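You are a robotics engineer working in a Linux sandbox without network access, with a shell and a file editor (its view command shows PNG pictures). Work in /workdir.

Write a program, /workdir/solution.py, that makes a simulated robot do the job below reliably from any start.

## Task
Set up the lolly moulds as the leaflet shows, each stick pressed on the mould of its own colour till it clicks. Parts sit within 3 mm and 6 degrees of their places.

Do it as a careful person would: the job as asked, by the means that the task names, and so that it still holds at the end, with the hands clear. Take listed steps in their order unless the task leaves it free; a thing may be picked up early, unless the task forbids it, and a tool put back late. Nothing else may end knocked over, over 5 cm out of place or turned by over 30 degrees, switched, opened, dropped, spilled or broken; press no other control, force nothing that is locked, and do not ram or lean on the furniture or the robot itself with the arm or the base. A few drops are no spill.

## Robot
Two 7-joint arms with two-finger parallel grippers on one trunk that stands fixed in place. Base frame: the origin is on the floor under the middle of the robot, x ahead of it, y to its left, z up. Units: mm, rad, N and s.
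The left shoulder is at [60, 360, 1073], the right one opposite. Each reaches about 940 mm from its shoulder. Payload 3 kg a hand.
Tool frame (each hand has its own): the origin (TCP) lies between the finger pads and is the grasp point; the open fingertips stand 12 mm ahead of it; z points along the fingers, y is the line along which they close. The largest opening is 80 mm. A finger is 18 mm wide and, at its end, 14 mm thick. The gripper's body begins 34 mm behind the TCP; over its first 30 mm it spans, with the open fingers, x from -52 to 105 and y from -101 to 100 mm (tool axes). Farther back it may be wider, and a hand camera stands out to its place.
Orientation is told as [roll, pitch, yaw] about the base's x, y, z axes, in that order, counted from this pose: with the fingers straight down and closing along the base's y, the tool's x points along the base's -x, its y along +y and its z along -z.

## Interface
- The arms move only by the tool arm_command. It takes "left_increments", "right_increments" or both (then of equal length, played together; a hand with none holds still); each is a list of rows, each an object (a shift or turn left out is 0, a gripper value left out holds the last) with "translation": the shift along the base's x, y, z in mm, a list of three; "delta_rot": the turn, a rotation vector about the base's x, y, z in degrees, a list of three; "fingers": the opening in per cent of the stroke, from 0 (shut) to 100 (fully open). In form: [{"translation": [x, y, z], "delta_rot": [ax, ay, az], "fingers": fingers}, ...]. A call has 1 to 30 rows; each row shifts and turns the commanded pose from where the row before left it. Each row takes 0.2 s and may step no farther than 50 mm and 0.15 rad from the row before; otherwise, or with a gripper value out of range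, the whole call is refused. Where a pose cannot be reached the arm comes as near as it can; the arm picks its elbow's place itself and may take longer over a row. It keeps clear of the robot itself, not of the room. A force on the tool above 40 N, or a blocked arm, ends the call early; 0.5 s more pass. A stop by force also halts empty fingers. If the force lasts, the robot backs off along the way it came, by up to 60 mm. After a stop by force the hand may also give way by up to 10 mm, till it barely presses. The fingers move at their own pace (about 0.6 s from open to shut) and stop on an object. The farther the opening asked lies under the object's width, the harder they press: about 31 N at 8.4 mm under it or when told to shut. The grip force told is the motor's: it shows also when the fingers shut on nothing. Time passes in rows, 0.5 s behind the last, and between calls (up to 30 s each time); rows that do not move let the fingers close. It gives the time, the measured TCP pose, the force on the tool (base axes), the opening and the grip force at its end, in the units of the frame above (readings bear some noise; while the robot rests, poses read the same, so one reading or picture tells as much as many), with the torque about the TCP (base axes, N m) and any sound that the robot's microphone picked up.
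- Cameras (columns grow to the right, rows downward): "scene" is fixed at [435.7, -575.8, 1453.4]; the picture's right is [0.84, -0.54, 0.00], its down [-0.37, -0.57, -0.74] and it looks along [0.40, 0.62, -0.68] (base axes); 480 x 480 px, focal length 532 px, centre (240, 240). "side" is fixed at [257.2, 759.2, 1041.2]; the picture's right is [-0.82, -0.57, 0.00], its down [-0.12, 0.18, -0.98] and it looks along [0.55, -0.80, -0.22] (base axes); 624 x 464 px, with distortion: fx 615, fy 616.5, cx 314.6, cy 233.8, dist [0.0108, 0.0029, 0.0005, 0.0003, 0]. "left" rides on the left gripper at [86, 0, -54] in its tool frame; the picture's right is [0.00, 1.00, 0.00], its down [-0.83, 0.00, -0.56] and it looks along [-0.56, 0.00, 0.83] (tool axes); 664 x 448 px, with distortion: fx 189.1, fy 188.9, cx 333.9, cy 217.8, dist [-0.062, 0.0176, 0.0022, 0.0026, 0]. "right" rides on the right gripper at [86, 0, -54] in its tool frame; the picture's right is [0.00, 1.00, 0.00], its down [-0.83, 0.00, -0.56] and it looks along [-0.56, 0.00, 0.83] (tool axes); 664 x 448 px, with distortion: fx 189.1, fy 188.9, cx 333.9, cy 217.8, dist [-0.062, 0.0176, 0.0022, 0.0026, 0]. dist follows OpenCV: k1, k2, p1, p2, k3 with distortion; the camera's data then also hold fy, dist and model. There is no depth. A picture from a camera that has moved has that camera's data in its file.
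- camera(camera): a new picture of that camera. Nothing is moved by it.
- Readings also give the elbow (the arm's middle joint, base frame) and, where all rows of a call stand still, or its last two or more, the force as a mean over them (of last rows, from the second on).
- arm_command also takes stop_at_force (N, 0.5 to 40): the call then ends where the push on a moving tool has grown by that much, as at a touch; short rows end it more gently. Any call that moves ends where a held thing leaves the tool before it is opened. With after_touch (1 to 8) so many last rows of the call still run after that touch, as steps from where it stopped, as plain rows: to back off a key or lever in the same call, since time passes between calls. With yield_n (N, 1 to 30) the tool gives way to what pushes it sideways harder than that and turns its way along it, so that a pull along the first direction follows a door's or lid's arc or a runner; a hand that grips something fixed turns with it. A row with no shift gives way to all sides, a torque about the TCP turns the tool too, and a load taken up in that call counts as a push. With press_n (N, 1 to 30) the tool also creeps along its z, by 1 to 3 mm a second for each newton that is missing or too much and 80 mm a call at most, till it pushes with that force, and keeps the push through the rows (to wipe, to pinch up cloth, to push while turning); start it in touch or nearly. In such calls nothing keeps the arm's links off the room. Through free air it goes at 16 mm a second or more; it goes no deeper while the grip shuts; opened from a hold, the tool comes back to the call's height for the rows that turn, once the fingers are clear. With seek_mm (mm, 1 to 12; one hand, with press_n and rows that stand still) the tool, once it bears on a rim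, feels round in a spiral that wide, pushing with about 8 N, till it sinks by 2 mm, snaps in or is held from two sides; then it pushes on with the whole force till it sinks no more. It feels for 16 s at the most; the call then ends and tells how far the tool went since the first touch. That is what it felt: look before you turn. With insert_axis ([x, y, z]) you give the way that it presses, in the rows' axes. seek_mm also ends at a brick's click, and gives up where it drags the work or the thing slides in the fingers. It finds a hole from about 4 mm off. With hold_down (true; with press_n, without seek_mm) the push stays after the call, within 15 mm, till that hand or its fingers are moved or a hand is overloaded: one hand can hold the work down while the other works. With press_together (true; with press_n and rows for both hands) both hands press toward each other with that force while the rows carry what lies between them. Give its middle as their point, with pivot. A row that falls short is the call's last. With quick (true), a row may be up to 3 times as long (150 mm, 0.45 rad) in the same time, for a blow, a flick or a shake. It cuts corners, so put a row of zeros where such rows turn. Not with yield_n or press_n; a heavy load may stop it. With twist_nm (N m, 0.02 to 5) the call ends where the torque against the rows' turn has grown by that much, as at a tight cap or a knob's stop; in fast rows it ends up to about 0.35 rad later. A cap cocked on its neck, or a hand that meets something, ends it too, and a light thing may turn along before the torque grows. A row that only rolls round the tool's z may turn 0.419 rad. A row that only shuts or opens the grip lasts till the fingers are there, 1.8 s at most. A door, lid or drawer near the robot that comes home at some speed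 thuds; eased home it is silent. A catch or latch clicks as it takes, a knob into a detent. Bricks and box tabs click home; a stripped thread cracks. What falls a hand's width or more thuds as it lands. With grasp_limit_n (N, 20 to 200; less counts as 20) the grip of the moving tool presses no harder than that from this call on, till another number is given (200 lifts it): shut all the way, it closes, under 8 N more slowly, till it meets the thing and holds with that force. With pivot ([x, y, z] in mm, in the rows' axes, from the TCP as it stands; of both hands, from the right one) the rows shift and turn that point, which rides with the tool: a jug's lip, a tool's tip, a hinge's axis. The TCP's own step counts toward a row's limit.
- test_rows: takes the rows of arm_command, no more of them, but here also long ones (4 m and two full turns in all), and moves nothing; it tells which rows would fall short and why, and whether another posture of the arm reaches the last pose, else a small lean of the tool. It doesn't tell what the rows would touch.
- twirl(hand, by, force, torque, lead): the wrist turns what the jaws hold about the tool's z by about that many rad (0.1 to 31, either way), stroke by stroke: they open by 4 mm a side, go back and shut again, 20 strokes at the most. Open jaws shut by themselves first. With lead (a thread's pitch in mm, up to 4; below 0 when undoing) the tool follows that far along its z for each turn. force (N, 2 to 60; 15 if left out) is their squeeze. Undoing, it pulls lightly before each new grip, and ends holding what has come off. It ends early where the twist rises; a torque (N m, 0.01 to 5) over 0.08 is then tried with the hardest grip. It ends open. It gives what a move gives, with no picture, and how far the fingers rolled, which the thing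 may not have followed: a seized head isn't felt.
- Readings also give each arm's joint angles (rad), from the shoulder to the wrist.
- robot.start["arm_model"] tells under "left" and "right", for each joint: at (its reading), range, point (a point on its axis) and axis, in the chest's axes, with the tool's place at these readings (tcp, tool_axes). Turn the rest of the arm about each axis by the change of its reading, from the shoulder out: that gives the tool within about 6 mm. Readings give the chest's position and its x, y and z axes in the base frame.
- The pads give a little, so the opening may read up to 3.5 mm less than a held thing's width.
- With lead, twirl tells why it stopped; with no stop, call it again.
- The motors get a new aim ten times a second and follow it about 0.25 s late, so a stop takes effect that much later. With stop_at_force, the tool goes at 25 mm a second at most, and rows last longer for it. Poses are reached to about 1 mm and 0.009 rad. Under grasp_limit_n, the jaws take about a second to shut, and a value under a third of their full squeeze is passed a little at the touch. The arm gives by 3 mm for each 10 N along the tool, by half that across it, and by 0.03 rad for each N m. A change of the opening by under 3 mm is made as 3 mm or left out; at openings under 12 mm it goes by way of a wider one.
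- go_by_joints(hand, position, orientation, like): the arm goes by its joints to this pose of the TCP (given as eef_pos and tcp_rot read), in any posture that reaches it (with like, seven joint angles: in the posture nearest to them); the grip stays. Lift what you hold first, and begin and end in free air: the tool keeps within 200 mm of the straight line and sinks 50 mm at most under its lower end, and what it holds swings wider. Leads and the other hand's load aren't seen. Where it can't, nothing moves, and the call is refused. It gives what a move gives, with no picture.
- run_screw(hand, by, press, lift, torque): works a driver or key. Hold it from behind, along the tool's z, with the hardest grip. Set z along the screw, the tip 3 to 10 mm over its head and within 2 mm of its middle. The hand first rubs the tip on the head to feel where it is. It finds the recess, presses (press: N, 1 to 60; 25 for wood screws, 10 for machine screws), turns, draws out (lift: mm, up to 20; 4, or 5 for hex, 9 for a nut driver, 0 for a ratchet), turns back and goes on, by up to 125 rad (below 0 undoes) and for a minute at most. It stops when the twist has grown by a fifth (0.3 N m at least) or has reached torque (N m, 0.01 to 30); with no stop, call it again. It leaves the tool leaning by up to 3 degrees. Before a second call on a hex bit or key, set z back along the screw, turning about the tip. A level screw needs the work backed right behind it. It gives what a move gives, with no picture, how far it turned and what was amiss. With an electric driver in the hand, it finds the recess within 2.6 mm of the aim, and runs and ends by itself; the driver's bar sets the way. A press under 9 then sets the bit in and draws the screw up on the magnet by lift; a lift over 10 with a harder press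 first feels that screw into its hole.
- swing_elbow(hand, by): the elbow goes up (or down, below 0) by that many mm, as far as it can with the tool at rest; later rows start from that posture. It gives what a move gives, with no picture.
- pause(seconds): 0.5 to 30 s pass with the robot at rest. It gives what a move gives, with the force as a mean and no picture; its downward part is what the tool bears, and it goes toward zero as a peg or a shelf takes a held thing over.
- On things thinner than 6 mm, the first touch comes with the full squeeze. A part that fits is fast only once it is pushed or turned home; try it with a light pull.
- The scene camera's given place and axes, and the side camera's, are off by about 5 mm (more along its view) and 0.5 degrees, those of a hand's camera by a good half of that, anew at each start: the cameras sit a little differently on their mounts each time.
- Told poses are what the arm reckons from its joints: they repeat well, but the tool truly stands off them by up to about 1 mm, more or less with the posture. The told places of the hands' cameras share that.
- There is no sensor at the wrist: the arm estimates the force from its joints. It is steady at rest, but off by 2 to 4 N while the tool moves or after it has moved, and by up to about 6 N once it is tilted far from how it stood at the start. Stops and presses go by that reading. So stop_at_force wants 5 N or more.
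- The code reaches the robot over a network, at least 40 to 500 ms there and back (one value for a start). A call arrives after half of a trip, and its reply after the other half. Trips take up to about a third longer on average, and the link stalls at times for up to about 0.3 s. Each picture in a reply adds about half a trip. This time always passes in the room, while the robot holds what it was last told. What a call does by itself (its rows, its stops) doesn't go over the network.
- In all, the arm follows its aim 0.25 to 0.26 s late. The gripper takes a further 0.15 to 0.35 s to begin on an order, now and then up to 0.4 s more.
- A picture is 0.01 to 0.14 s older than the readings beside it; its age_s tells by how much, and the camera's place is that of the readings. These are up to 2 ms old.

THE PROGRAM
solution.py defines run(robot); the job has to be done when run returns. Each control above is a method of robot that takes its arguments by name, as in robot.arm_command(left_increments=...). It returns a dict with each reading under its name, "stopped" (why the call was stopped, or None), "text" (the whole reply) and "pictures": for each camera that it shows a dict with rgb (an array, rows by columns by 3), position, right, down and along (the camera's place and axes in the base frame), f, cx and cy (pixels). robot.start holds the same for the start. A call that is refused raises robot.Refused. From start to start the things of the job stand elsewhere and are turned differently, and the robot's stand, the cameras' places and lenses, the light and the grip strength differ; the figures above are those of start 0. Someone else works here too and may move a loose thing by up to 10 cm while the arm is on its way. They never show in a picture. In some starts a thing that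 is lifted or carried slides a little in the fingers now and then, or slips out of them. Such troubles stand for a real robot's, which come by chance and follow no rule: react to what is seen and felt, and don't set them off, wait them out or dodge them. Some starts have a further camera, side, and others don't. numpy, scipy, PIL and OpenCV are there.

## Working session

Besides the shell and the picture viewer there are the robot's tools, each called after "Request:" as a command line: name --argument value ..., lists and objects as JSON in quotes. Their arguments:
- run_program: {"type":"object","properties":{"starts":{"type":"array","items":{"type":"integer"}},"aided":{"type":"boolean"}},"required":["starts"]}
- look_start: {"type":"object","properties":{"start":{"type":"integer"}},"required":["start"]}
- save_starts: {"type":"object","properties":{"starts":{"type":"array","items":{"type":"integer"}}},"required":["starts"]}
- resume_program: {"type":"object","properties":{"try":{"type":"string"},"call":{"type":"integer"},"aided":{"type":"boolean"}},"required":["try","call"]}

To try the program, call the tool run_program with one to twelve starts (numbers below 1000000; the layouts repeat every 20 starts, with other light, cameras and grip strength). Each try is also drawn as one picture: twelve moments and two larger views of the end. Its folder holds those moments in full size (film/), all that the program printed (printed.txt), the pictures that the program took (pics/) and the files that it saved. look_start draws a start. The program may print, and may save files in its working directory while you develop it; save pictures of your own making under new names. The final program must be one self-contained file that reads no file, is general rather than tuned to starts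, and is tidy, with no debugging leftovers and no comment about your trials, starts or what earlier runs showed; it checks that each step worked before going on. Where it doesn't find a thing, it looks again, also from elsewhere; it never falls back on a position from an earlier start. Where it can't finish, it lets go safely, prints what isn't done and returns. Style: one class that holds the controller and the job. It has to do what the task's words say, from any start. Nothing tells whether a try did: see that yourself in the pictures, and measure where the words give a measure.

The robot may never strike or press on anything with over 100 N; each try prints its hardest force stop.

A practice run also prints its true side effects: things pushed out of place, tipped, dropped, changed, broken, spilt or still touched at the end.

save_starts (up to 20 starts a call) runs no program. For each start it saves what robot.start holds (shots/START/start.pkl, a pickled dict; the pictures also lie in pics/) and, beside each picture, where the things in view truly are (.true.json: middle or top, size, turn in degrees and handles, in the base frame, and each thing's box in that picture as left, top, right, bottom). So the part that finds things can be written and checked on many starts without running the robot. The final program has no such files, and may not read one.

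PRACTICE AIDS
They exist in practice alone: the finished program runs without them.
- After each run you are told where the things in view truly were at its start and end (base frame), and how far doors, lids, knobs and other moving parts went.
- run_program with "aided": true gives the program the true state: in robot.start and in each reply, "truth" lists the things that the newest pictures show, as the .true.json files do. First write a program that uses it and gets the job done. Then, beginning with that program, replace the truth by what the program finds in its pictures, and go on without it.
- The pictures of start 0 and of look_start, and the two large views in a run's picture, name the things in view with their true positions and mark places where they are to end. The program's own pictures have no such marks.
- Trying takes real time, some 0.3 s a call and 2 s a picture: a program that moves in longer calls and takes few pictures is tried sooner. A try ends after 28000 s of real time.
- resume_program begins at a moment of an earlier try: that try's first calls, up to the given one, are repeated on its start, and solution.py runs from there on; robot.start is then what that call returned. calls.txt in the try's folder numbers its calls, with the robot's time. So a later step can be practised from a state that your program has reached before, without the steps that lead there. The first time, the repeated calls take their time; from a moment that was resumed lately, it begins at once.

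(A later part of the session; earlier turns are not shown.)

```bash
cd /workdir; cat src/e_job.py
```

```text
    # ------------------------------------------------------------------ planning

    def goal(self, part):
        """Where a part belongs, going by where the thing under it really is."""
        if part is self.plate:
            rot = self.stand.rot @ turn(UP * 180 * (part.rot[:, 0] @ self.stand.rot[:, 0] < 0))
            return self.stand.pos + PLATE_SEAT * UP, rot
        if part.kind == "stick":
            mould = self.support_of(part)
            pos, rot = self.goal(mould) if part.clicked else (mould.pos, mould.rot)
            return pos + MOULD_HEIGHT * rot[:, 2], np.eye(3)
        ahead = self.plate.rot @ turn(UP * 180 * (self.plate.rot[:, 0] @ self.stand.rot[:, 0] < 0))
        slot = [*self.slots[part.paint], MOULD_SEAT - PLATE_SEAT]
        return self.plate.pos + ahead @ slot, np.eye(3)

    def support_of(self, part):
        if part.kind == "stick":
            return self.parts[f"{part.paint} mould"]
        return self.stand if part is self.plate else self.plate

    def is_near_goal(self, part, across, height, angle):
        pos, rot = self.goal(part)
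        off = part.pos - pos
        turned = np.linalg.norm(turn_of(part.rot @ rot.T)) if part is self.plate else lean_of(part)
        return part.seen and np.hypot(*off[:2]) < across and abs(off[2]) < height and turned < angle

    def in_place(self, part):
        """Whether a part sits in its seat, as far as the pictures can tell."""
        if part.kind == "stick" and not part.clicked:
            return False
        return self.is_covered(part) or self.is_near_goal(part, 3.5, 3.5, 5)

    def free_spots(self, part, hand):
        """A few clear spots on the work top, among the things, that this hand reaches."""
        points = self.obstacles(but=part)[:, :2]
        spots = np.mgrid[ROOM[0, 0]:ROOM[1, 0]:15, ROOM[0, 1]:ROOM[1, 1]:15].reshape(2, -1).T
        spots = spots[[cv2.pointPolygonTest(self.work_area, tuple(s), True) > 15 for s in spots]]
        room = np.array([np.linalg.norm(points - spot, axis=1).min() for spot in spots])
        off_stand = abs((spots - self.stand.pos[:2]) @ self.stand.rot[:2, :2]) > [67, 112]
        far = np.linalg.norm(spots - SHOULDER[hand][:2], axis=1)
        merit = np.minimum(room, 90) - 0.05 * np.linalg.norm(spots - part.pos[:2], axis=1)
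        merit[(room < 40) | (far > 770) | ~off_stand.any(1)] = -np.inf
        chosen = []
        while len(chosen) < 3 and np.isfinite(merit.max(initial=-np.inf)):
            chosen.append(np.r_[spots[merit.argmax()], self.floor])
            merit[np.linalg.norm(spots - chosen[-1][:2], axis=1) < 50] = -np.inf
        return chosen

    def resting_poses(self, part, hand, purpose):
        """Poses to put a part in: its goal, upright for a better grip, or lying more handily."""
        if purpose == "goal":
            return [self.goal(part)]
        poses = []
        if purpose == "upright" and part.kind == "stick":  # with its stem in its mould or the rack
            for hole in [self.goal(part)[0]] + [part.home] * (part.home is not None):
                towards = unit((SHOULDER[hand] - hole) * [1, 1, 0])
                for height, lean in ((16, 0), (28, 0), (24, 14)):
                    rot = turn(np.cross(UP, towards) * -lean)
                    poses.append((hole + (height - 42) * UP + 42 * rot[:, 2], rot))
            return poses
        for spot in self.free_spots(part, hand):
            if purpose == "upright":
                poses.append((spot, np.eye(3)))
                continue
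            for around in (25, 0, 55):
                lean = 85 if part.kind == "mould" else 114
                rot = turn(UP * (bearing(hand, spot) + SIDE[hand] * around)) @ turn([0, -lean, 0])
                pos = spot - MIDDLE[part.kind] * rot[:, 2] * [1, 1, 0]
                poses.append((pos - UP * (self.fine[part.kind].place @ rot[2]).min(), rot))
        return poses

    def plan_placing(self, hand, held, purpose, poses, points):
        """The best (cost, tool pose) that brings a held part to one of the poses, or None."""
        part = held.part
        grip_lean = angle_between(held.rot[:, 2], -UP)
        if purpose != "lying" and not held.by_top:
            return None
        if purpose == "goal" and grip_lean > (38 if part.kind == "stick" else 52):
            return None
        spins = turn(np.outer(np.arange(0, 360, 180 if part.kind in FLAT else 6), UP))
        options = []
        for rank, (pos, rot) in enumerate(poses):
            rots = rot @ spins @ held.rot.T
            places = pos - rots @ held.pos
            costs = strain(hand, places, rots) + 3 * rank
            options += [(costs[k], places[k], rots[k]) for k in np.argsort(costs)[:20]]
        best = None
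        for cost, pos, rot in sorted(options, key=lambda option: option[0]):
            if cost >= (best[0] if best else np.inf):
                break
            path = [(pos + UP * rise, rot) for rise in (0, 20, 45)]
            gap = self.clearance(hand, path, held.width + 12, points, self.floor - 2)
            cost += 2 * max(7 - gap, 0)
            if gap > 2.5 and (not best or cost < best[0]):
                best = cost, (pos, rot)
        return best

    def grasps(self, part, hand):
        """Ways for a hand to take a part, cheapest first."""
        standing = lean_of(part) < 40 or part.kind in FLAT
        leans = np.array([22, 28, 34, 15, 8, 0, 42]) if standing else np.arange(-140, 141, 8)
        spins = np.arange(0, 360, 180 if part.kind in FLAT else 8 if standing else 10)
        spins, leans = (grid.ravel() for grid in np.meshgrid(spins, leans))
        rots = part.rot @ tool_rot(spins, leans)
        grasps = []
        for height, width, opening, cost in HOLDS[part.kind]:
            for back in (0,) if standing else (0, 4, 8):
                places = part.pos + height * part.rot[:, 2] - back * rots[:, :, 2]
                costs = strain(hand, places, rots) + 0.3 * abs(leans - 22) + cost + back
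                costs += 6 * (hand != self.hand) + 30 * abs(rots[:, 2, 1])
                for k in np.flatnonzero(np.isfinite(costs) & (rots[:, 2, 2] < -0.55)):
                    along = lean_of(part) < 40 and part.kind not in FLAT
                    away = part.rot[:, 2] if along else unit(UP - rots[k, 2, 1] * rots[k, :, 1])
                    grasps.append(Record(
                        part=part, hand=hand, cost=costs[k], tool=(places[k], rots[k]), away=away,
                        pos=(part.pos - places[k]) @ rots[k], rot=rots[k].T @ part.rot, width=width,
                        opening=opening, by_top=height > 10, style=(hand, height, back, leans[k])))
        return grasps

    def plan_grasp(self, part):
        """A grasp that is free and in reach and lets the part be put where it is of most use."""
        points = self.obstacles(but=part)
        own = self.skin[part.kind].place @ part.rot.T + part.pos
        floor = min(self.floor, own[:, 2].min())
        grasps = sorted((g for hand in SIDE for g in self.grasps(part, hand)), key=lambda g: g.cost)
        gaps = {}
        for purpose in ("goal", "upright", "lying")[:1 if part is self.plate else 3]:
            poses = {hand: self.resting_poses(part, hand, purpose) for hand in SIDE}
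            placings, options = {}, []
            for number, grasp in enumerate(grasps):
                if len(options) >= 12 and grasp.cost > min(option[0] for option in options):
                    break
                if number not in gaps:
                    gaps[number] = self.room_for(grasp, points, own, floor)
                if gaps[number] < 2:
                    continue
                if grasp.style not in placings or part is self.plate:
                    placings[grasp.style] = self.plan_placing(
                        grasp.hand, grasp, purpose, poses[grasp.hand], points)
                if placings[grasp.style]:
                    cost = grasp.cost + placings[grasp.style][0] + 2 * max(9 - gaps[number], 0)
                    options.append((cost, grasp))
            for _, grasp in sorted(options, key=lambda option: option[0])[:25]:
                pos, rot = grasp.tool
                self.use(grasp.hand)
                if self.can_reach((pos + 75 * grasp.away, rot), grasp.tool):
                    grasp.purpose = purpose
                    return grasp
        raise RuntimeError(f"there is no way to take hold of the {part.name}")

    def room_for(self, grasp, points, own, floor):
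        """The gap that a grasp and the way to it leave; 0 if the hand would meet the part or floor."""
        pos, rot = grasp.tool
        if self.clearance(grasp.hand, [grasp.tool], grasp.opening, own, floor) < 1.2:
            return 0
        path = [(pos + rise * grasp.away, rot) for rise in (0, 15, 35, 70)]
        return self.clearance(grasp.hand, path, grasp.opening, points, -np.inf)

    # ------------------------------------------------------------------ handling

    def take(self, part):
        """Go to a part and close on it. False if it is not where it was: then it is planned anew."""
        grasp = self.plan_grasp(part)
        pos, rot = grasp.tool
        planned = Record(**vars(part))
        ahead = unit(rot[:, 0] * [1, 1, 0])
        for rise, back in ((75, 15), (30, 0), (0, 0)):
            shift = part.pos - planned.pos
            twist = part.rot @ planned.rot.T if part.kind in FLAT else np.eye(3)
            pose = (pos + shift + rise * grasp.away - back * ahead, twist @ rot)
            if back:
                self.travel(pose, opening=grasp.opening)
            elif rise:
                self.move(pose, step=25)
            if back or rise or self.move(pose, step=10, stop_at_force=9):
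                self.settle(pose, 2, 1.5)
            elif not self.is_at(pose, 4.5):
                raise RuntimeError(f"the hand met something on its way to the {part.name}")
            view = self.look()
            before = Record(**vars(part))
            found = self.follow(part, view)
            if back:
                for other in self.parts.values():
                    near = other.seen and np.linalg.norm(other.pos - part.pos) < 190
                    if near and other is not part and not self.is_covered(other):
                        if not self.track(other, [view]) and other.due > 40:
                            self.follow(other, view)
                gap = self.room_for(grasp, self.obstacles(but=part), np.zeros((0, 3)), -np.inf)
                found = found and (gap > 1 or None)
            turned = np.linalg.norm(turn_of(part.rot @ before.rot.T)) * (part.kind in FLAT)
            if not found or np.linalg.norm(part.pos - before.pos) > 3.5 or turned > 3:
                part.seen = found is not False
                self.move((pose[0] + (75 - rise) * grasp.away, pose[1]), step=20)
                return False
        self.grip(0)
        if not -4 < self.width() - grasp.width < 3:
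            self.grip(grasp.opening)
            raise RuntimeError(f"the fingers did not close well on the {part.name}")
        grasp.width = self.width()
        pos, rot = self.tool()
        grasp.pos, grasp.rot = (part.pos - pos) @ rot * [1, 0, 1], rot.T @ part.rot
        grasp.origin = (pos, rot)
        self.held = grasp
        return True

    def check_grip(self, view, noise=1.6):
        """Measure how the part sits in the fingers. True if it has clearly slid."""
        held, part = self.held, self.held.part
        pos, rot = view.tool
        part.pos, part.rot = pos + rot @ held.pos, rot @ held.rot

        def fit(down, sideways, tipping):
            trial = Record(**vars(part))
            trial.pos = part.pos - down * UP + sideways * unit(rot[:, 0] * [1, 1, 0])
            prior = (trial.pos, trial.rot, rot, (3, 1, 3, 0.15, tipping, 0.3))
            self.refine([trial], [view], [prior], (10, 7, 4, 3, 2, 2))
            return trial

        best = near = fit(0, 0, 0.3)
        for tipping in (0.3, 6):  # it has slid far, or turned, only if that fits much better
            if best.support < 0.8:
                trials = [fit(down, sideways, tipping) for down in (-5, 0, 6, 12, 18)
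                          for sideways in (-7, 0, 7)]
                trial = max(trials, key=self.credit)
                if trial.support > best.support + 0.12 and trial.due > 0.6 * near.due:
                    best = trial
        if not self.confirmed(best):
            return False
        slid = best is not near or np.linalg.norm(best.pos - part.pos) > noise
        if slid:
            part.pos, part.rot = best.pos, best.rot
        else:
            part.pos = part.pos + 0.3 * (best.pos - part.pos)
        held.pos, held.rot = (part.pos - pos) @ rot, rot.T @ part.rot
        return slid

    def tool_for(self, pose, like):
        """The tool pose that brings the held part to a pose, turned as much like a given one as can be."""
        held = self.held
        rot = like @ held.rot
        if held.part.kind in FLAT:
            rot = min((pose[1] @ turn(UP * half) for half in (0, 180)),
                      key=lambda option: np.linalg.norm(option - rot))
        else:
            rot = turn(swing_between(rot[:, 2], pose[1][:, 2])) @ rot
        rot = rot @ held.rot.T
        return pose[0] - rot @ held.pos, rot

    def let_go(self, rise=70):
        """Open the fingers just enough and draw the hand up and away from the part."""
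        held, self.held = self.held, None
        pos, rot = self.tool()
        held.part.pos, held.part.rot = pos + rot @ held.pos, rot @ held.rot
        self.grip(held.width + 12)
        self.move((pos + 30 * UP, rot), (pos + rise * UP - 12 * unit(rot[:, 0] * [1, 1, 0]), rot), step=20)

    def carry(self):
        """Lift the held part and put it in its place, or else down where it can be taken better."""
        held, part = self.held, self.held.part
        pos, rot = self.tool()
        if part.kind == "stick" and self.is_near_goal(part, 6, 24, 10):
            return self.insert(rot)
        if not self.move((pos + 12 * held.away, rot), step=6, stop_at_force=22):
            raise RuntimeError(f"the {part.name} is caught")
        self.move((pos + 60 * held.away, rot), step=25)
        self.check_grip(self.look())
        points = self.obstacles(but=part)
        for purpose in ("goal", "upright", "lying")[:1 if part is self.plate else 3]:
            poses = self.resting_poses(part, self.hand, purpose)
            while poses:
                plan = self.plan_placing(self.hand, held, purpose, poses, points)
                if plan and self.can_reach((plan[1][0] + 50 * UP, plan[1][1]), plan[1]):
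                    return self.put_in_place(plan[1]) if purpose == "goal" else self.put_aside(plan[1])
                poses = poses[1:] if plan else []
        raise RuntimeError(f"the {part.name} cannot be put anywhere as it is held")

    def put_aside(self, pose):
        part = self.held.part
        self.reach((pose[0] + 35 * UP, pose[1]))
        self.check_grip(self.look())
        self.move(pose, step=6, stop_at_force=6)
        self.let_go()
        self.study(part)

    def put_in_place(self, pose):
        """From a little way off, measure the target and the held part in one picture; then go in."""
        part, below = self.held.part, self.support_of(self.held.part)
        back = {"plate": 105, "mould": 10, "stick": 20}[part.kind] * unit(pose[1][:, 0] * [1, 1, 0])
        points = self.obstacles(but=part)
        for rise in range(40, 200, 6):
            path = [(pose[0] + rise * UP - share * back, pose[1]) for share in (1, 0.5, 0)]
            if self.clearance(self.hand, path, self.width(), points, self.floor, self.held) > 13:
                break
        self.reach(path[0])
        for _ in range(6):
            view = self.look()
            self.check_grip(view)
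            before = below.pos
            if part.kind == "stick" and not self.track(self.plate, [view]) and not self.track(below, [view]):
                self.follow(self.plate, view)
            if not self.follow(below, view):
                raise RuntimeError(f"the {below.name} is not to be seen where it was")
            if np.linalg.norm(below.pos - before) < 3.5:
                break
            pose = self.tool_for(self.goal(part), pose[1])
            self.reach((pose[0] + rise * UP - back, pose[1]))
        pose = self.tool_for(self.goal(part), pose[1])
        self.move((pose[0] + rise * UP, pose[1]), step=25)
        self.insert(pose[1])

    def insert(self, like):
        """Hover just short of the fit, check the grip once more and lower the part till it sits."""
        part = self.held.part
        hover = {"plate": 22, "mould": 42, "stick": 22}[part.kind]
        for attempt in range(3):
            for _ in range(4):
                pos, rot = self.tool_for(self.goal(part), like)
                self.move((pos + hover * UP, rot), step=15)
                self.settle((pos + hover * UP, rot), 0.45, 0.3)
                if not self.check_grip(self.look(), noise=1.0 if attempt else 2.3):
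                    break
            pos, rot = self.tool_for(self.goal(part), like)
            if part.kind == "stick":
                clicked, home = self.press((pos, rot))
                seated = clicked or (home and (part.clicked or attempt > 0))
            else:
                self.move((pos - 6 * UP, rot), step=4, stop_at_force=7)
                seated = self.tool()[0][2] - pos[2] < 2.5
            if seated:
                break
        else:
            raise RuntimeError(f"the {part.name} does not go into its place")
        self.let_go()
        part.pos, part.rot = self.goal(part)
        part.clicked = part.kind == "stick"
        view = self.look()
        if part is not self.plate:
            self.track(self.plate, [view])
        self.check_seat(part, [view])

    def press(self, pose):
        """Push a stick down, harder and harder. Tells if it clicked and if it went all the way."""
        force = f"{self.hand}_contact_force"
        idle, depth = self.state[force][2], 1.0
        free = self.move((pose[0] - depth * UP, pose[1]), step=3, stop_at_force=28)
        while free and not self.state.get("heard") and self.state[force][2] - idle < 28 and depth < 28:
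            self.command([{"translation": [0, 0, -2.5]}])
            depth += 2.5
        clicked = any(sound in str(self.state.get("heard")) for sound in ("snap", "click"))
        height = self.tool()[0][2] - pose[0][2]
        if free:
            self.command([{"translation": [0, 0, max(height + depth, 0) / 2]}] * 2)
        return clicked, height < 1

    def check_seat(self, part, views):
        """See that a part sits where it should; in doubt, look at it closely."""
        if not (self.track(part, views, (3, 3, 1, 1, 1, 3)) and self.in_place(part)):
            self.study(part)
        if self.in_place(part):  # then it stands level, at its seat's height
            top = part.pos + MOULD_HEIGHT * (part.kind == "mould") * (part.rot[:, 2] - UP)
            part.pos = np.r_[top[:2], self.goal(part)[0][2]]
            part.rot = turn(swing_between(part.rot[:, 2], UP)) @ part.rot
        elif part.clicked and not self.is_near_goal(part, 6, 24, 10):
            part.clicked = self.support_of(part).seen = False

    def make_safe(self):
        """Put a held part back where it came from, then raise the hand and draw it back."""
        for _ in range(2):
            try:
                if self.held:
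                    held, (pos, rot) = self.held, self.tool()
                    if np.linalg.norm(pos - held.origin[0]) > 15:
                        self.move((pos + 30 * UP, rot), step=15, stop_at_force=25)
                        self.reach((held.origin[0] + 55 * held.away, held.origin[1]))
                    self.move(held.origin, step=5, stop_at_force=7)
                    self.let_go()
                if self.hand:
                    pos, rot = self.tool()
                    self.move((pos + UP * np.clip(self.floor + 150 - pos[2], 0, 90), rot), step=20)
                return self.park()
            except (RuntimeError, self.robot.Refused) as trouble:
                print(f"Trouble: {trouble}.")
        if self.held:
            self.let_go()

    # ------------------------------------------------------------------ the job

    def steps(self):
        """The parts in the leaflet's order: the plate, the moulds row by row, then the sticks."""
        return [self.plate] + [self.parts[f"{colour} {kind}"]
                               for kind in ("mould", "stick") for colour in self.slots]

    def fit_part(self, part):
        """Get one part into its place, whatever happens to it on the way."""
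        troubles = 0
        for _ in range(16):
            if self.in_place(part) or troubles > 4:
                return
            try:
                if not part.seen:
                    self.find_again(part)
                elif self.take(part):
                    self.carry()
            except (RuntimeError, self.robot.Refused) as trouble:
                print(f"Trouble: {trouble}.")
                troubles += 1
                self.make_safe()
                part.seen = False

    def inspect(self):
        """Look the set over from three sides; what is out of place then counts as not done."""
        self.use(self.hand or "left")
        views = [self.look_at(self.stand.pos + 70 * UP, look) for look in CLOSE_LOOKS]
        for part in self.steps():
            if self.in_place(part) and not self.is_covered(part):
                self.check_seat(part, views)

    def run(self):
        try:
            self.survey()
            self.read_leaflet()
            for _ in range(3):
                for part in self.steps():
                    below = self.support_of(part)
                    if below is self.stand or self.in_place(below):
                        self.fit_part(part)
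                self.inspect()
                if all(self.in_place(part) for part in self.steps()):
                    break
        except (RuntimeError, self.robot.Refused) as trouble:
            print(f"Trouble: {trouble}.")
        self.make_safe()
        left = [part.name for part in self.steps() if not self.in_place(part)]
        if left or not self.slots:
            print("Not done:", ", ".join(left) if self.slots else "the whole set")
        else:
            print("Done: the plate, six moulds and six sticks are in place.")


def run(robot):
    LollyMoulds(robot).run()
```

```bash
cd /workdir; cat devtail.py; cat h_drop.py; cat brief.py; cat ed.py; cat off.py; cat m1.py; ls runs; nproc; free -g
```

```text
# ---- development harness
import pickle, time, traceback
def true_pose(t):
    n=t['name']; c=np.array(t['centre'],float)
    if n=='holed lolly plate': return 'plate',c,14.0
    if 'lolly mould' in n and n.split()[0] in COLOURS: return n.replace('lolly ',''),c,33.0
    if 'lolly stick' in n: return n.replace('lolly ',''),c,-5.0
class Dev(LollyMoulds):
    def __init__(s,robot):
        super().__init__(robot); s.f=open('log.txt','w'); s.pics=[]; s.T={}; s.calls=0; s.t0=time.time()
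    def say(s,*a): print(f"[{s.state['clock']:.0f}]",*a,file=s.f,flush=True)
    def err(s,p):
        if p.name=='stand': return f"stand {np.round(p.pos-[785,33,730],1)} yaw {turn_of(p.rot)[2]:.2f} s{p.support:.2f}/{p.due}"
        if p.name not in s.T: return f'{p.name} {p.pos.round(1)} lean {lean_of(p):.1f} s{p.support:.2f}/{p.due}'
        c,h,t=s.T[p.name]
        y=f" yaw {(turn_of(p.rot)[2]-t['yaw'])%180-90:.1f}" if p.kind=='plate' else ''
        return f"{p.name} {np.round(p.pos+h*p.rot[:,2]-c,1)} lean {lean_of(p):.1f}/{t['tilt']}{y} s{p.support:.2f}/{p.due}"
    def look(s):
        r=s.robot.camera(camera=s.hand); pic=r['pictures'][s.hand]
        for t in r.get('truth',[]):
            q=true_pose(t)
            if q: s.T[q[0]]=(q[1],q[2],t)
        import copy
        s.pics.append(dict(cam=s.hand,pic=pic,state={k:v for k,v in s.state.items() if k not in('pictures','truth')},reply={'truth':r.get('truth',[])},tag='',parts=copy.deepcopy(s.parts),mounts=dict(s.mounts),floor=s.floor,rack=s.rack,area=s.work_area,slots=s.slots))
        return s.make_view(s.hand,pic,s.tool(),s.width())
    def command(s,rows,**k):
        try: return super().command(rows,**k)
        finally:
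            if s.state['stopped'] or s.state.get('heard'): s.say('   cmd',s.state.get('heard'),str(s.state['stopped'])[:90],s.tool()[0],s.state[s.hand+'_contact_force'])
    def survey(s):
        super().survey(); s.say('mounts',{h:(m[0].round(1).tolist(),turn_of(m[1]).round(2).tolist()) for h,m in s.mounts.items()},'floor',round(s.floor,1))
        for p in s.parts.values(): s.say('  ',s.err(p),p.seen)
    def maps_in(s,v):
        r=super().maps_in(v); s.say('map',len(s.pics)-1,[''.join(c[0] for c in m) for m in r]); return r
    def plan_grasp(s,p):
        t=time.time(); g=super().plan_grasp(p); sw,ro=swing_and_roll(g.hand,*g.tool)
        s.say('PLAN',p.name,p.pos.round(),f'lean {lean_of(p):.0f}',g.purpose,[x if isinstance(x,str) else int(x) for x in g.style],'open',g.opening,f'roll {ro:.0f} tilt {np.linalg.norm(sw):.0f} {time.time()-t:.1f}s'); return g
    def follow(s,p,v):
        b=p.pos; r=super().follow(p,v); s.say('  follow',len(s.pics)-1,r,s.err(p),f'moved {np.linalg.norm(p.pos-b):.1f}'); return r
    def check_grip(s,v,**k):
        b=s.held.pos; r=super().check_grip(v,**k); s.say('  grip',len(s.pics)-1,s.err(s.held.part),f'{r} chg {np.linalg.norm(s.held.pos-b):.1f} {s.last}',s.held.pos.round(1),f'{angle_between(s.held.rot[:,2],-UP):.1f} w{s.width()}'); return r
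    def confirmed(s,p):
        s.last=f'{p.support:.2f}/{p.due}'; return super().confirmed(p)
    def press(s,pose):
        r=super().press(pose); s.say('  press',r,(s.tool()[0]-pose[0]).round(1),s.state[s.hand+'_contact_force']); return r
    def park(s):
        h=s.hand; t=s.state['clock']; super().park()
        if h: s.say('park',h,f"{s.state['clock']-t:.1f}s",s.state[h+'_joint angles'],s.state['text'][:40].replace('\n',' '))
    def check_seat(s,p,v):
        super().check_seat(p,v); s.say('  seat',len(s.pics)-1,s.in_place(p),s.err(p),'off',(p.pos-s.goal(p)[0]).round(1))
    def study(s,p):
        super().study(p); s.say('  study',len(s.pics)-1,p.seen,s.err(p),'lost:',[q.name for q in s.parts.values() if not q.seen])
    def put_aside(s,pose):
        s.say('ASIDE',pose[0].round(),np.round(np.r_[swing_and_roll(s.hand,*pose)])); super().put_aside(pose)
    def make_safe(s):
        s.say('SAFE',traceback.format_exc()[-200:].split('\n')[-2]); super().make_safe()
#HOOK
def run(robot):
    d=Dev(robot)
    try: d.run()
    finally:
        d.say('real',round(time.time()-d.t0),'pics',len(d.pics))
        for p in d.pics: p['parts']={n:vars(q) for n,q in p['parts'].items()}
        pickle.dump(d.pics,open('log.pkl','wb'))
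    DROP=None
    def put_in_place(s,pose):
        if s.DROP is None:
            s.drng=np.random.default_rng(int(abs(s.robot.start['left_eef_pos'][0])*10)); names=[n for n in s.parts if n!='stand']
            s.DROP=set(s.drng.choice(names[1:7],2,replace=False))|set(s.drng.choice(names[7:],2,replace=False))|({'plate'} if s.drng.random()<.5 else set())
        s.armed=s.held.part.name in s.DROP; s.DROP.discard(s.held.part.name); super().put_in_place(pose)
    armed=False
    def rows_through(s,poses,step,ts):
        rows=super().rows_through(poses,step,ts)
        if s.armed and s.held and step==40:
            s.armed=False; k=int(s.drng.uniform(.1,1)*len(rows)); rows=rows[:k+1]; rows[k]['fingers']=min(100,(s.width()+14)/.8); s.dropping=True; s.say('DROP',s.held.part.name,k)
        return rows
    dropping=False
    def move(s,*a,**k):
        r=super().move(*a,**k)
        if s.dropping:
            s.dropping=False; s.robot.pause(seconds=1); s.grip(0)
        return r
import sys,re,numpy as np
for r in sys.argv[1:]:
    print('=====',r)
    for l in open(f'runs/{r}/log.txt'):
        l=l.rstrip(); show=True
        m=re.search(r'(?:plate|mould|stick|stand) \[\s*([-\d. ]+)\]',l); e=np.array(m.group(1).split(),float) if m else np.zeros(3)
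        big=np.abs(e).max()>2.2
        s=re.findall(r'([01]\.\d\d)/(\d+)',l); low=s and float(s[-1][0])<0.75
        if '  follow' in l: show='False' in l or big or low or float(l.split()[-1])>2.5
        elif '  grip' in l: show='True' in l or big or low
        elif '  seat' in l: show='False' in l or big or low
        elif 'cmd snap' in l or 'as was asked' in l: show=False
        elif 'press (True' in l: show=False
        elif 'PLAN' in l: show='lean 0 goal' not in l or float(l.split()[-1][:-1])>4
        elif 'park' in l: show=False
        elif re.search(r'\]    \w',l): show=big or low or 'False' in l
        if show: print(l[:175])
def sub(f,a,b):
    f={'A':'src/a_head.py','B':'src/b_arm.py','C':'src/c_vision.py','S':'src/d_search.py','J':'src/e_job.py','D':'devtail.py'}[f]
    s=open(f).read(); assert s.count(a)==1,(f,a,s.count(a)); open(f,'w').write(s.replace(a,b))
def between(f,a,z,b):
    """replace from the start of a up to (not including) z"""
    f={'A':'src/a_head.py','B':'src/b_arm.py','C':'src/c_vision.py','S':'src/d_search.py','J':'src/e_job.py','D':'devtail.py'}[f]
    s=open(f).read(); assert s.count(a)==1,(f,a,s.count(a)); i=s.index(a); k=s.index(z,i+len(a)); open(f,'w').write(s[:i]+b+s[k:])
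"""offline harness"""
import pickle,numpy as np,cv2,time
from vt import tool,save
def source():
    import glob
    return ''.join(open(f).read() for f in sorted(glob.glob('/workdir/src/[a-z]_*.py')))
G={}; open('v/off_src.py','w').write(source()); exec(compile(source(),'v/off_src.py','exec'),G); globals().update({k:v for k,v in G.items() if not k.startswith('__')})
def new():
    return LollyMoulds(Record(start={}))
def view(j,l):
    h=l['cam']; return j.make_view(h,l['pic'],tool(l['state'],h),l['state'][h+'_width'])
def truth(l):
    T={}
    for t in l['reply'].get('truth',[]):
        n=t['name']; c=np.array(t['centre'],float)
        if n=='holed lolly plate': T['plate']=(c-[0,0,14],turn(UP*(t['yaw']+90)),t)
        elif 'lolly mould' in n and n.split()[0] in COLOURS: T[n.replace('lolly ','')]=(c-[0,0,33],np.eye(3),t)
        elif 'lolly stick' in n: T[n.replace('lolly ','')]=(c+[0,0,5.0],np.eye(3),t)
    T['stand']=(np.array([785,33,730.]),np.eye(3),{'tilt':0})
    return T
def settruth(j,l):
    for n,(p,R,t) in truth(l).items(): q=j.parts[n]; q.pos,q.rot,q.seen=p.copy(),R.copy(),True
def draw(j,v,parts,s=2,reach=2,edges=True):
    im=cv2.resize(v.picture['rgb'],None,fx=s,fy=s,interpolation=cv2.INTER_CUBIC)
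    m=cv2.resize(v.clear,None,fx=s,fy=s); im[(m>0.2)&(m<0.8)]=(0,255,255)
    for q in parts:
        ch,cr=j.outline(q,v)
        if len(ch)<4: continue
        e=j.find_edges(q,v,ch,cr,reach); uv=j.project(v,j.fine[q.kind].place[ch]@q.rot.T+q.pos)
        for a,n,o,w in zip(uv,e.normal,e.offset,e.weight):
            c=(0,255,0) if w>0.2 and abs(o)<1.2 else (255,0,255)
            cv2.circle(im,tuple(np.int32((a*s+(s-1)/2)*16)),16,c,-1,cv2.LINE_AA,4)
    return im
def up(q,s=(50,50,50,.02,.02,30)): return (q.pos.copy(),q.rot.copy(),np.eye(3),np.array(s,float))
def load(run):
    return pickle.load(open(f'/workdir/runs/{run}/log.pkl','rb'))
def state(l,j=None,true=False):
    j=j or new(); j.mounts=dict(l['mounts']); j.slack=1.3; j.floor=l['floor']; j.rack=l['rack']; j.work_area=l['area']; j.slots=l['slots']; j.hand=l['cam']; j.state=l['state']
    for n,q in l['parts'].items(): vars(j.parts[n]).update(q)
    if true:
        for n,(p,R,t) in truth(l).items():
            if t['tilt']<3: q=j.parts[n]; q.pos,q.rot,q.seen=p+[0.5,-0.3,1.3],R.copy(),True
    return j
import pickle,sys,numpy as np,cv2
from vt import *
L=pickle.load(open(sys.argv[1],'rb'))
idx=[int(a) for a in sys.argv[3:]]
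ims=[L[i]['pic']['rgb'] for i in idx]
if len(ims)%2: ims.append(ims[0]*0)
save(sys.argv[2],np.vstack([np.hstack(ims[i:i+2]) for i in range(0,len(ims),2)]))
003_start11
004_start0
005_start0
006_start0
007_start1
007_start10
007_start11
007_start12
007_start2
007_start3
007_start4
007_start5
007_start6
007_start7
007_start8
007_start9
008_start0
009_start3
010_start2
010_start3
011_start2
011_start4
012_start17
012_start4
012_start8
012_start9
013_start5
013_start6
2
               total        used        free      shared  buff/cache   available
Mem:               3           0           3           0           0           3
Swap:              0           0           0
```

```bash
cd /workdir; python brief.py 013_start6 | tail -n +95 | cut -c1-220 | head -150
```

```text
[1566]   follow 279 True green mould [ 2.3  1.5 19.6] lean 0.0/0 s0.77/88 moved 0.9
[1567]   follow 280 False green mould [ 2.3  1.5 19.6] lean 0.0/0 s0.77/78 moved 0.0
[1598]   study 286 False green mould [0.5 0.2 2.3] lean 3.1/0 s0.61/264 lost: ['yellow mould', 'green mould', 'green stick', 'blue stick']
[1677]   study 298 False green mould [-2.3  0.2  5.3] lean 6.0/0 s0.60/272 lost: ['yellow mould', 'green mould', 'green stick', 'blue stick']
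[1714]   study 304 False green mould [  6.6 -11.7  13.4] lean 7.1/0 s0.61/257 lost: ['yellow mould', 'green mould', 'green stick', 'blue stick']
[1755]   study 310 False green mould [-1.8 -2.4  2.6] lean 9.2/0 s0.67/269 lost: ['yellow mould', 'green mould', 'green stick', 'blue stick']
[1792]   study 316 True green mould [-0.1  0.4 -1.1] lean 1.7/0 s0.60/272 lost: ['yellow mould', 'green stick', 'blue stick']
[1792] PLAN green mould [588. -93. 719.] lean 2 goal ['right', 57, 0, 22] open 52 roll -180 tilt 21 1.9s
[1804]   follow 317 False green mould [-0.1  0.4 -1.1] lean 1.7/0 s0.60/79 moved 0.0
[1805] PLAN green mould [588. -93. 719.] lean 2 goal ['right', 57, 0, 22] open 52 roll -180 tilt 21 0.4s
[1807]   follow 318 False green mould [-0.1  0.4 -1.1] lean 1.7/0 s0.60/83 moved 0.0
[1808] PLAN green mould [588. -93. 719.] lean 2 goal ['right', 57, 0, 22] open 52 roll -180 tilt 21 0.3s
[1810]   follow 319 False green mould [-0.1  0.4 -1.1] lean 1.7/0 s0.60/76 moved 0.0
[1811] PLAN green mould [588. -93. 719.] lean 2 goal ['right', 57, 0, 22] open 52 roll -180 tilt 21 0.4s
[1812]   follow 320 False green mould [-0.1  0.4 -1.1] lean 1.7/0 s0.60/79 moved 0.0
[1814] PLAN green mould [588. -93. 719.] lean 2 goal ['right', 57, 0, 22] open 52 roll -180 tilt 21 0.3s
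[1815]   follow 321 False green mould [-0.1  0.4 -1.1] lean 1.7/0 s0.60/78 moved 0.0
[1816] PLAN green mould [588. -93. 719.] lean 2 goal ['right', 57, 0, 22] open 52 roll -180 tilt 21 0.3s
[1818]   follow 322 False green mould [-0.1  0.4 -1.1] lean 1.7/0 s0.60/77 moved 0.0
[1819] PLAN green mould [588. -93. 719.] lean 2 goal ['right', 57, 0, 22] open 52 roll -180 tilt 21 0.3s
[1821]   follow 323 False green mould [-0.1  0.4 -1.1] lean 1.7/0 s0.60/75 moved 0.0
[1822] PLAN green mould [588. -93. 719.] lean 2 goal ['right', 57, 0, 22] open 52 roll -180 tilt 21 0.3s
[1823]   follow 324 False green mould [-0.1  0.4 -1.1] lean 1.7/0 s0.60/78 moved 0.0
[1825] PLAN green mould [588. -93. 719.] lean 2 goal ['right', 57, 0, 22] open 52 roll -180 tilt 21 0.3s
[1826]   follow 325 False green mould [-0.1  0.4 -1.1] lean 1.7/0 s0.60/75 moved 0.0
[1827] PLAN green mould [588. -93. 719.] lean 2 goal ['right', 57, 0, 22] open 52 roll -180 tilt 21 0.3s
[1829]   follow 326 False green mould [-0.1  0.4 -1.1] lean 1.7/0 s0.60/74 moved 0.0
[1830] PLAN green mould [588. -93. 719.] lean 2 goal ['right', 57, 0, 22] open 52 roll -180 tilt 21 0.3s
[1832]   follow 327 False green mould [-0.1  0.4 -1.1] lean 1.7/0 s0.60/77 moved 0.0
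[1833] PLAN green mould [588. -93. 719.] lean 2 goal ['right', 57, 0, 22] open 52 roll -180 tilt 21 0.3s
[1834]   follow 328 False green mould [-0.1  0.4 -1.1] lean 1.7/0 s0.60/84 moved 0.0
[1866]   study 334 True yellow mould [-0.7  0.8  0.7] lean 0.0/0 s1.00/202 lost: ['green stick', 'blue stick']
[1930]   study 347 True blue stick [-0.5  0.1  0.5] lean 115.5/115 s0.95/179 lost: ['green mould', 'green stick']
[1930] PLAN blue stick [773. -13. 792.] lean 115 lying ['right', -26, 8, 108] open 18 roll -126 tilt 42 21.2s
[1958]   grip 351 blue stick [-0.1  0.5  0.9] lean 114.7/115 s0.86/51 True chg 1.8 0.89/73 [26.2 -0.2 15. ] 107.2 w5.2
[1958] ASIDE [671. 153. 770.] [13. -3.  0. 20.]
[1989]   study 355 True blue stick [-0.1  0.1 -0.4] lean 115.4/115 s0.96/231 lost: ['green mould', 'green stick']
[1989] PLAN blue stick [648. 146. 750.] lean 115 upright ['left', 22, 8, 92] open 34 roll 37 tilt 24 7.7s
[1997]   follow 356 False plate [-0.2 -0.   0.8] lean 0.0/0 yaw 0.2 s0.66/74 moved 0.0
[2000] SAFE RuntimeError: the hand met something on its way to the blue stick
[2040]   study 363 True blue stick [ 0.6  0.1 -0.5] lean 115.2/115 s0.99/236 lost: ['green mould', 'green stick']
[2040] PLAN blue stick [648. 146. 750.] lean 115 upright ['left', 22, 8, -68] open 26 roll -144 tilt 47 8.7s
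[2054]   follow 364 False yellow mould [ 2.2 -0.9  0.7] lean 0.0/0 s0.77/43 moved 0.0
[2062] ASIDE [820. 104. 845.] [-68.  -0.   0. -72.]
[2090]   study 371 True blue stick [ 0.3 -0.1  0.4] lean 0.0/0 s1.00/102 lost: ['green mould', 'green stick']
[2123] PLAN yellow stick [ 713. -322.  781.] lean 0 goal ['right', 22, 0, 8] open 34 roll -178 tilt 8 4.7s
[2126]   follow 377 True yellow stick [-1.1 -0.   1.1] lean 0.0/0 s1.00/48 moved 3.5
[2133] SAFE RuntimeError: the yellow stick left the fingers
[2166]   study 385 True yellow stick [-0.7  0.6  0.8] lean 0.0/0 s0.95/135 lost: ['green mould', 'green stick']
[2183]   grip 389 yellow stick [-0.1  0.2  0.9] lean 0.0/0 s1.00/43 True chg 1.8 1.00/36 [-4.  -0.5 20.9] 14.8 w17.8
[2185] SAFE RuntimeError: the yellow stick left the fingers
[2219]   study 395 True yellow stick [-0.6 -0.2  1.6] lean 178.8/180 s0.86/147 lost: ['green mould', 'green stick']
[2232] PLAN yellow stick [ 707. -168.  785.] lean 179 lying ['left', -26, 0, -124] open 18 roll -173 tilt 56 14.1s
[2246]   grip 399 yellow stick [-0.1  0.2  1.8] lean 178.7/179 s0.90/20 True chg 1.8 0.82/17 [-20.5   0.6  14.5] 124.1 w5.6
[2246] ASIDE [670. 195. 762.] [ -26.    9.    0. -171.]
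[2268]   study 403 True yellow stick [ 0.7 -0.2  0.1] lean 114.9/115 s0.93/249 lost: ['yellow mould', 'green mould', 'green stick']
[2268] PLAN yellow stick [644. 187. 751.] lean 115 upright ['left', 22, 8, -68] open 34 roll -160 tilt 47 7.0s
[2290] ASIDE [741.  36. 846.] [-15. -66.   0.  13.]
[2298]   grip 408 yellow stick [ 0.8  0.7 -0. ] lean 0.2/1 s0.96/77 True chg 2.0 0.80/20 [21.7  1.  18.1] 68.1 w16.4
[2321]   study 411 True yellow stick [ 0.2  0.3 -0.5] lean 0.0/0 s0.89/126 lost: ['yellow mould', 'green mould', 'green stick']
[2340]   grip 415 yellow stick [-0.4  1.  -5. ] lean 8.3/0 s0.84/38 True chg 5.2 0.88/32 [-11.4   0.   25.1] 13.8 w17.5
[2344]   grip 416 yellow stick [ 0.5  0.  -3.3] lean 0.2/8 s0.84/38 True chg 2.6 0.91/32 [-9.2  0.3 23.7] 13.8 w17.5
[2347]   grip 417 yellow stick [ 0.3  0.3 -3.4] lean 0.5/8 s0.84/38 False chg 0.1 0.82/33 [-9.2  0.4 23.7] 13.8 w17.5
[2365]   study 421 True yellow stick [ 0.7 -0.3 -0.8] lean 11.1/12 s0.82/134 lost: ['yellow mould', 'green mould', 'green stick']
[2365]   seat 421 False yellow stick [ 0.7 -0.3 -0.8] lean 11.1/12 s0.82/134 off [ 8.5 -6.8  1.4]
[2365] PLAN yellow stick [752.  29. 806.] lean 11 goal ['left', 22, 0, 22] open 34 roll -187 tilt 11 0.8s
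[2383]   grip 425 yellow stick [ 0.1 -0.4  0.3] lean 11.6/12 s0.97/39 True chg 1.7 0.79/34 [-7.5  0.5 19.8] 22.7 w17.8
[2386]   follow 426 False yellow mould [ 16.9 -13.1 -38.3] lean 0.0/1 s0.92/58 moved 0.0
[2386] SAFE RuntimeError: the yellow mould is not to be seen where it was
[2434]   study 432 True yellow stick [ 0.8  0.2 -0.1] lean 11.1/12 s0.90/129 lost: ['yellow mould', 'green mould', 'green stick']
[2434] PLAN yellow stick [753.  30. 807.] lean 11 goal ['left', 22, 0, 22] open 34 roll -184 tilt 11 1.0s
[2452]   grip 436 yellow stick [ 0.3 -0.5  0.9] lean 11.5/12 s0.85/39 True chg 2.2 0.82/34 [-7.1  0.5 19.2] 22.4 w17.8
[2455]   follow 437 False yellow mould [ 16.9 -12.1 -37.3] lean 0.0/0 s0.92/54 moved 0.0
[2455] SAFE RuntimeError: the yellow mould is not to be seen where it was
[2501]   study 443 True yellow stick [ 0.7 -0.1 -0.3] lean 12.5/13 s0.90/130 lost: ['yellow mould', 'green mould', 'green stick']
[2501] PLAN yellow stick [754.  29. 807.] lean 13 goal ['left', 22, 0, 22] open 34 roll -182 tilt 9 1.6s
[2522]   grip 448 yellow stick [ 0.4  0.2 -4.6] lean 8.5/0 s0.87/39 True chg 4.4 0.82/33 [-10.1   0.4  24. ] 14.0 w17.8
[2522]   follow 448 False yellow mould [ 16.9 -11.1 -38.3] lean 0.0/0 s0.92/58 moved 0.0
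[2522] SAFE RuntimeError: the yellow mould is not to be seen where it was
[2629]   study 463 False green mould [-0.8 -1.9  4.2] lean 7.0/0 s0.66/266 lost: ['yellow mould', 'green mould', 'yellow stick', 'green stick']
[2668]   study 469 False green mould [-2.2  0.1  5.4] lean 8.1/0 s0.64/275 lost: ['yellow mould', 'green mould', 'yellow stick', 'green stick']
[2706]   study 475 False green mould [ 10.2 -17.8  17.1] lean 2.0/0 s0.67/266 lost: ['yellow mould', 'green mould', 'yellow stick', 'green stick']
[2748]   study 481 True green mould [-0.1  0.7  2.8] lean 3.6/0 s0.61/249 lost: ['yellow mould', 'yellow stick', 'green stick']
[2748] PLAN green mould [587. -94. 723.] lean 4 goal ['right', 57, 0, 22] open 52 roll -182 tilt 18 2.3s
[2760]   follow 482 False green mould [-0.1  0.7  2.8] lean 3.6/0 s0.61/82 moved 0.0
[2761] PLAN green mould [587. -94. 723.] lean 4 goal ['right', 57, 0, 22] open 52 roll -182 tilt 18 0.4s
[2763]   follow 483 True green mould [0.8 0.6 2.8] lean 3.3/0 s0.60/81 moved 0.9
[2764]   follow 484 False green mould [0.8 0.6 2.8] lean 3.3/0 s0.60/74 moved 0.0
[2766] PLAN green mould [588. -93. 723.] lean 3 goal ['right', 57, 0, 22] open 52 roll -181 tilt 19 0.3s
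[2767]   follow 485 False green mould [0.8 0.6 2.8] lean 3.3/0 s0.60/81 moved 0.0
[2768] PLAN green mould [588. -93. 723.] lean 3 goal ['right', 57, 0, 22] open 52 roll -181 tilt 19 0.4s
[2770]   follow 486 False green mould [0.8 0.6 2.8] lean 3.3/0 s0.60/82 moved 0.0
[2771] PLAN green mould [588. -93. 723.] lean 3 goal ['right', 57, 0, 22] open 52 roll -181 tilt 19 0.5s
[2773]   follow 487 False green mould [0.8 0.6 2.8] lean 3.3/0 s0.60/79 moved 0.0
[2774] PLAN green mould [588. -93. 723.] lean 3 goal ['right', 57, 0, 22] open 52 roll -181 tilt 19 0.3s
[2776]   follow 488 False green mould [0.8 0.6 2.8] lean 3.3/0 s0.60/83 moved 0.0
[2777] PLAN green mould [588. -93. 723.] lean 3 goal ['right', 57, 0, 22] open 52 roll -181 tilt 19 0.3s
[2779]   follow 489 False green mould [0.8 0.6 2.8] lean 3.3/0 s0.60/82 moved 0.0
[2780] PLAN green mould [588. -93. 723.] lean 3 goal ['right', 57, 0, 22] open 52 roll -181 tilt 19 0.3s
[2782]   follow 490 False green mould [0.8 0.6 2.8] lean 3.3/0 s0.60/83 moved 0.0
[2783] PLAN green mould [588. -93. 723.] lean 3 goal ['right', 57, 0, 22] open 52 roll -181 tilt 19 0.3s
[2784]   follow 491 False green mould [0.8 0.6 2.8] lean 3.3/0 s0.60/81 moved 0.0
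[2785] PLAN green mould [588. -93. 723.] lean 3 goal ['right', 57, 0, 22] open 52 roll -181 tilt 19 0.3s
[2787]   follow 492 False green mould [0.8 0.6 2.8] lean 3.3/0 s0.60/79 moved 0.0
[2788] PLAN green mould [588. -93. 723.] lean 3 goal ['right', 57, 0, 22] open 52 roll -181 tilt 19 0.3s
[2790]   follow 493 False green mould [0.8 0.6 2.8] lean 3.3/0 s0.60/82 moved 0.0
[2791] PLAN green mould [588. -93. 723.] lean 3 goal ['right', 57, 0, 22] open 52 roll -181 tilt 19 0.3s
[2792]   follow 494 False green mould [0.8 0.6 2.8] lean 3.3/0 s0.60/84 moved 0.0
[2794] PLAN green mould [588. -93. 723.] lean 3 goal ['right', 57, 0, 22] open 52 roll -181 tilt 19 0.3s
[2795]   follow 495 False green mould [0.8 0.6 2.8] lean 3.3/0 s0.60/82 moved 0.0
[2796] PLAN green mould [588. -93. 723.] lean 3 goal ['right', 57, 0, 22] open 52 roll -181 tilt 19 0.4s
[2798]   follow 496 False green mould [0.8 0.6 2.8] lean 3.3/0 s0.60/85 moved 0.0
[2799] PLAN green mould [588. -93. 723.] lean 3 goal ['right', 57, 0, 22] open 52 roll -181 tilt 19 0.4s
[2801]   follow 497 False green mould [0.8 0.6 2.8] lean 3.3/0 s0.60/81 moved 0.0
[2971] SAFE RuntimeError: the yellow mould is nowhere to be seen
[3032]   study 533 False yellow mould [ 7.9 -1.1 28.6] lean 167.5/17 s0.61/137 lost: ['yellow mould', 'green mould', 'yellow stick', 'green stick']
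[3166]   study 554 False yellow mould [ 215.5 -459.3   65.3] lean 113.7/17 s0.65/174 lost: ['yellow mould', 'green mould', 'yellow stick', 'green stick']
[3185] SAFE RuntimeError: the yellow mould is nowhere to be seen
[3355] SAFE RuntimeError: the yellow mould is nowhere to be seen
[3522] SAFE RuntimeError: the yellow mould is nowhere to be seen
[3596]   study 623 False yellow mould [ 205.2 -459.1   69.6] lean 114.1/17 s0.61/174 lost: ['yellow mould', 'green mould', 'yellow stick', 'green stick']
[3726]   study 644 False yellow mould [126.   89.1 105. ] lean 96.9/17 s0.90/156 lost: ['yellow mould', 'green mould', 'yellow stick', 'green stick']
[3726] SAFE RuntimeError: the yellow mould is nowhere to be seen
[3747] SAFE NoneType: None
[3758] real 4064 pics 648
```

```bash
cd /workdir; grep -n "" runs/013_start6/log.txt | awk -F'[][]' '$2>=2285 && $2<=2390' | cut -c1-200; echo; grep -n "" runs/013_start6/log.txt | awk -F'[][]' '$2>=2060 && $2<=2125' | cut -c1-200
```

```text
428:[2286]   follow 406 True yellow stick [ 0.7 -0.3  0.2] lean 114.8/115 s0.96/77 moved 0.2
429:[2290]   grip 407 yellow stick [-0.5 -0.1  0.3] lean 114.8/116 s0.96/77 False chg 0.5 0.97/71 [20.6  0.2 16.5] 67.9 w16.4
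430:[2290] ASIDE [741.  36. 846.] [-15. -66.   0.  13.]
431:[2298]   grip 408 yellow stick [ 0.8  0.7 -0. ] lean 0.2/1 s0.96/77 True chg 2.0 0.80/20 [21.7  1.  18.1] 68.1 w16.4
432:[2300]    cmd None stopped in row 7 (left hand): the force on the tool changed by as much as was asked; the c [741.3  36.8 847.5] [-0.4, 0.0, -1.2]
433:[2321]   study 411 True yellow stick [ 0.2  0.3 -0.5] lean 0.0/0 s0.89/126 lost: ['yellow mould', 'green mould', 'green stick']
434:[2321] PLAN yellow stick [749.  34. 822.] lean 0 goal ['left', 22, 0, 22] open 34 roll -177 tilt 22 0.9s
435:[2332]   follow 412 True yellow stick [ 0.1  0.3 -0.5] lean 0.0/0 s0.97/38 moved 0.2
436:[2333]   follow 413 True yellow stick [-0.3  0.3 -0.5] lean 0.0/0 s0.92/48 moved 0.4
437:[2335]   follow 414 True yellow stick [-0.2 -0.  -0.5] lean 0.0/0 s0.84/38 moved 0.4
438:[2340]   grip 415 yellow stick [-0.4  1.  -5. ] lean 8.3/0 s0.84/38 True chg 5.2 0.88/32 [-11.4   0.   25.1] 13.8 w17.5
439:[2344]   grip 416 yellow stick [ 0.5  0.  -3.3] lean 0.2/8 s0.84/38 True chg 2.6 0.91/32 [-9.2  0.3 23.7] 13.8 w17.5
440:[2347]   grip 417 yellow stick [ 0.3  0.3 -3.4] lean 0.5/8 s0.84/38 False chg 0.1 0.82/33 [-9.2  0.4 23.7] 13.8 w17.5
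441:[2350]    cmd snap None [751.1  33.4 830.5] [1.3, -3.6, 6.6]
442:[2351]   press (True, np.True_) [-1.2  0.   1.1] [0.5, -3.3, 1.2]
443:[2365]   study 421 True yellow stick [ 0.7 -0.3 -0.8] lean 11.1/12 s0.82/134 lost: ['yellow mould', 'green mould', 'green stick']
444:[2365]   seat 421 False yellow stick [ 0.7 -0.3 -0.8] lean 11.1/12 s0.82/134 off [ 8.5 -6.8  1.4]
445:[2365] PLAN yellow stick [752.  29. 806.] lean 11 goal ['left', 22, 0, 22] open 34 roll -187 tilt 11 0.8s
446:[2375]   follow 422 True yellow stick [ 0.4  0.1 -0.8] lean 11.1/12 s1.00/38 moved 0.5
447:[2377]   follow 423 True yellow stick [ 0.2 -0.1 -0.8] lean 11.4/12 s1.00/50 moved 0.3
448:[2379]   follow 424 True yellow stick [-0.2 -0.  -0.7] lean 11.6/12 s0.97/39 moved 0.4
449:[2383]   grip 425 yellow stick [ 0.1 -0.4  0.3] lean 11.6/12 s0.97/39 True chg 1.7 0.79/34 [-7.5  0.5 19.8] 22.7 w17.8
450:[2386]   grip 426 yellow stick [1.1 0.2 0.7] lean 0.5/1 s0.97/39 False chg 0.1 0.76/34 [-7.4  0.5 19.9] 22.7 w17.8
451:[2386]   follow 426 False yellow mould [ 16.9 -13.1 -38.3] lean 0.0/1 s0.92/58 moved 0.0
452:[2386] SAFE RuntimeError: the yellow mould is not to be seen where it was

385:[2062]   grip 367 blue stick [ 0.2 -0.3 -0.3] lean 115.0/115 s0.96/76 False chg 0.1 0.93/72 [19.9  0.1 16.4] 67.5 w16.8
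386:[2062] ASIDE [820. 104. 845.] [-68.  -0.   0. -72.]
387:[2069]   grip 368 blue stick [0.9 0.3 0.8] lean 0.2/0 s0.96/76 False chg 0.2 0.95/21 [19.9  0.  16.6] 67.5 w16.8
388:[2072]    cmd None stopped in row 6 (left hand): the force on the tool changed by as much as was asked; the c [820.2 104.2 848.2] [0.8, -0.6, 1.3]
389:[2090]   study 371 True blue stick [ 0.3 -0.1  0.4] lean 0.0/0 s1.00/102 lost: ['green mould', 'green stick']
390:[2090] PLAN blue stick [820.  96. 822.] lean 0 goal ['left', 22, 0, 15] open 34 roll -178 tilt 15 1.0s
391:[2100]   follow 372 True blue stick [0.5 0.1 0.4] lean 0.0/0 s1.00/28 moved 0.2
392:[2102]   follow 373 True blue stick [-0.2  0.2  0.4] lean 0.0/0 s0.95/38 moved 0.7
393:[2104]   follow 374 True blue stick [-0.6  0.1  0.4] lean 0.0/0 s0.97/30 moved 0.4
394:[2108]   grip 375 blue stick [-0.4  0.7  0.1] lean 0.1/0 s0.97/30 False chg 0.3 0.96/25 [-5.5  0.2 20.8] 15.2 w17.5
395:[2113]    cmd snap None [821.3  97.  825.8] [-0.2, -1.0, 6.7]
396:[2114]   press (True, np.True_) [-0.   0.7 -0.3] [0.5, -0.1, -0.6]
397:[2117]   seat 376 True blue stick [ 0.5  0.2 -0.1] lean 0.0/0 s0.97/37 off [-0.7  0.2  0. ]
398:[2123] park left 6.0s [-0.628, 0.257, 0.597, 2.061, -0.22, 0.616, -3.049] clock: 2122.8 left_eef_pos: [690.5, 390.
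399:[2123] PLAN yellow stick [ 713. -322.  781.] lean 0 goal ['right', 22, 0, 8] open 34 roll -178 tilt 8 4.7s
```

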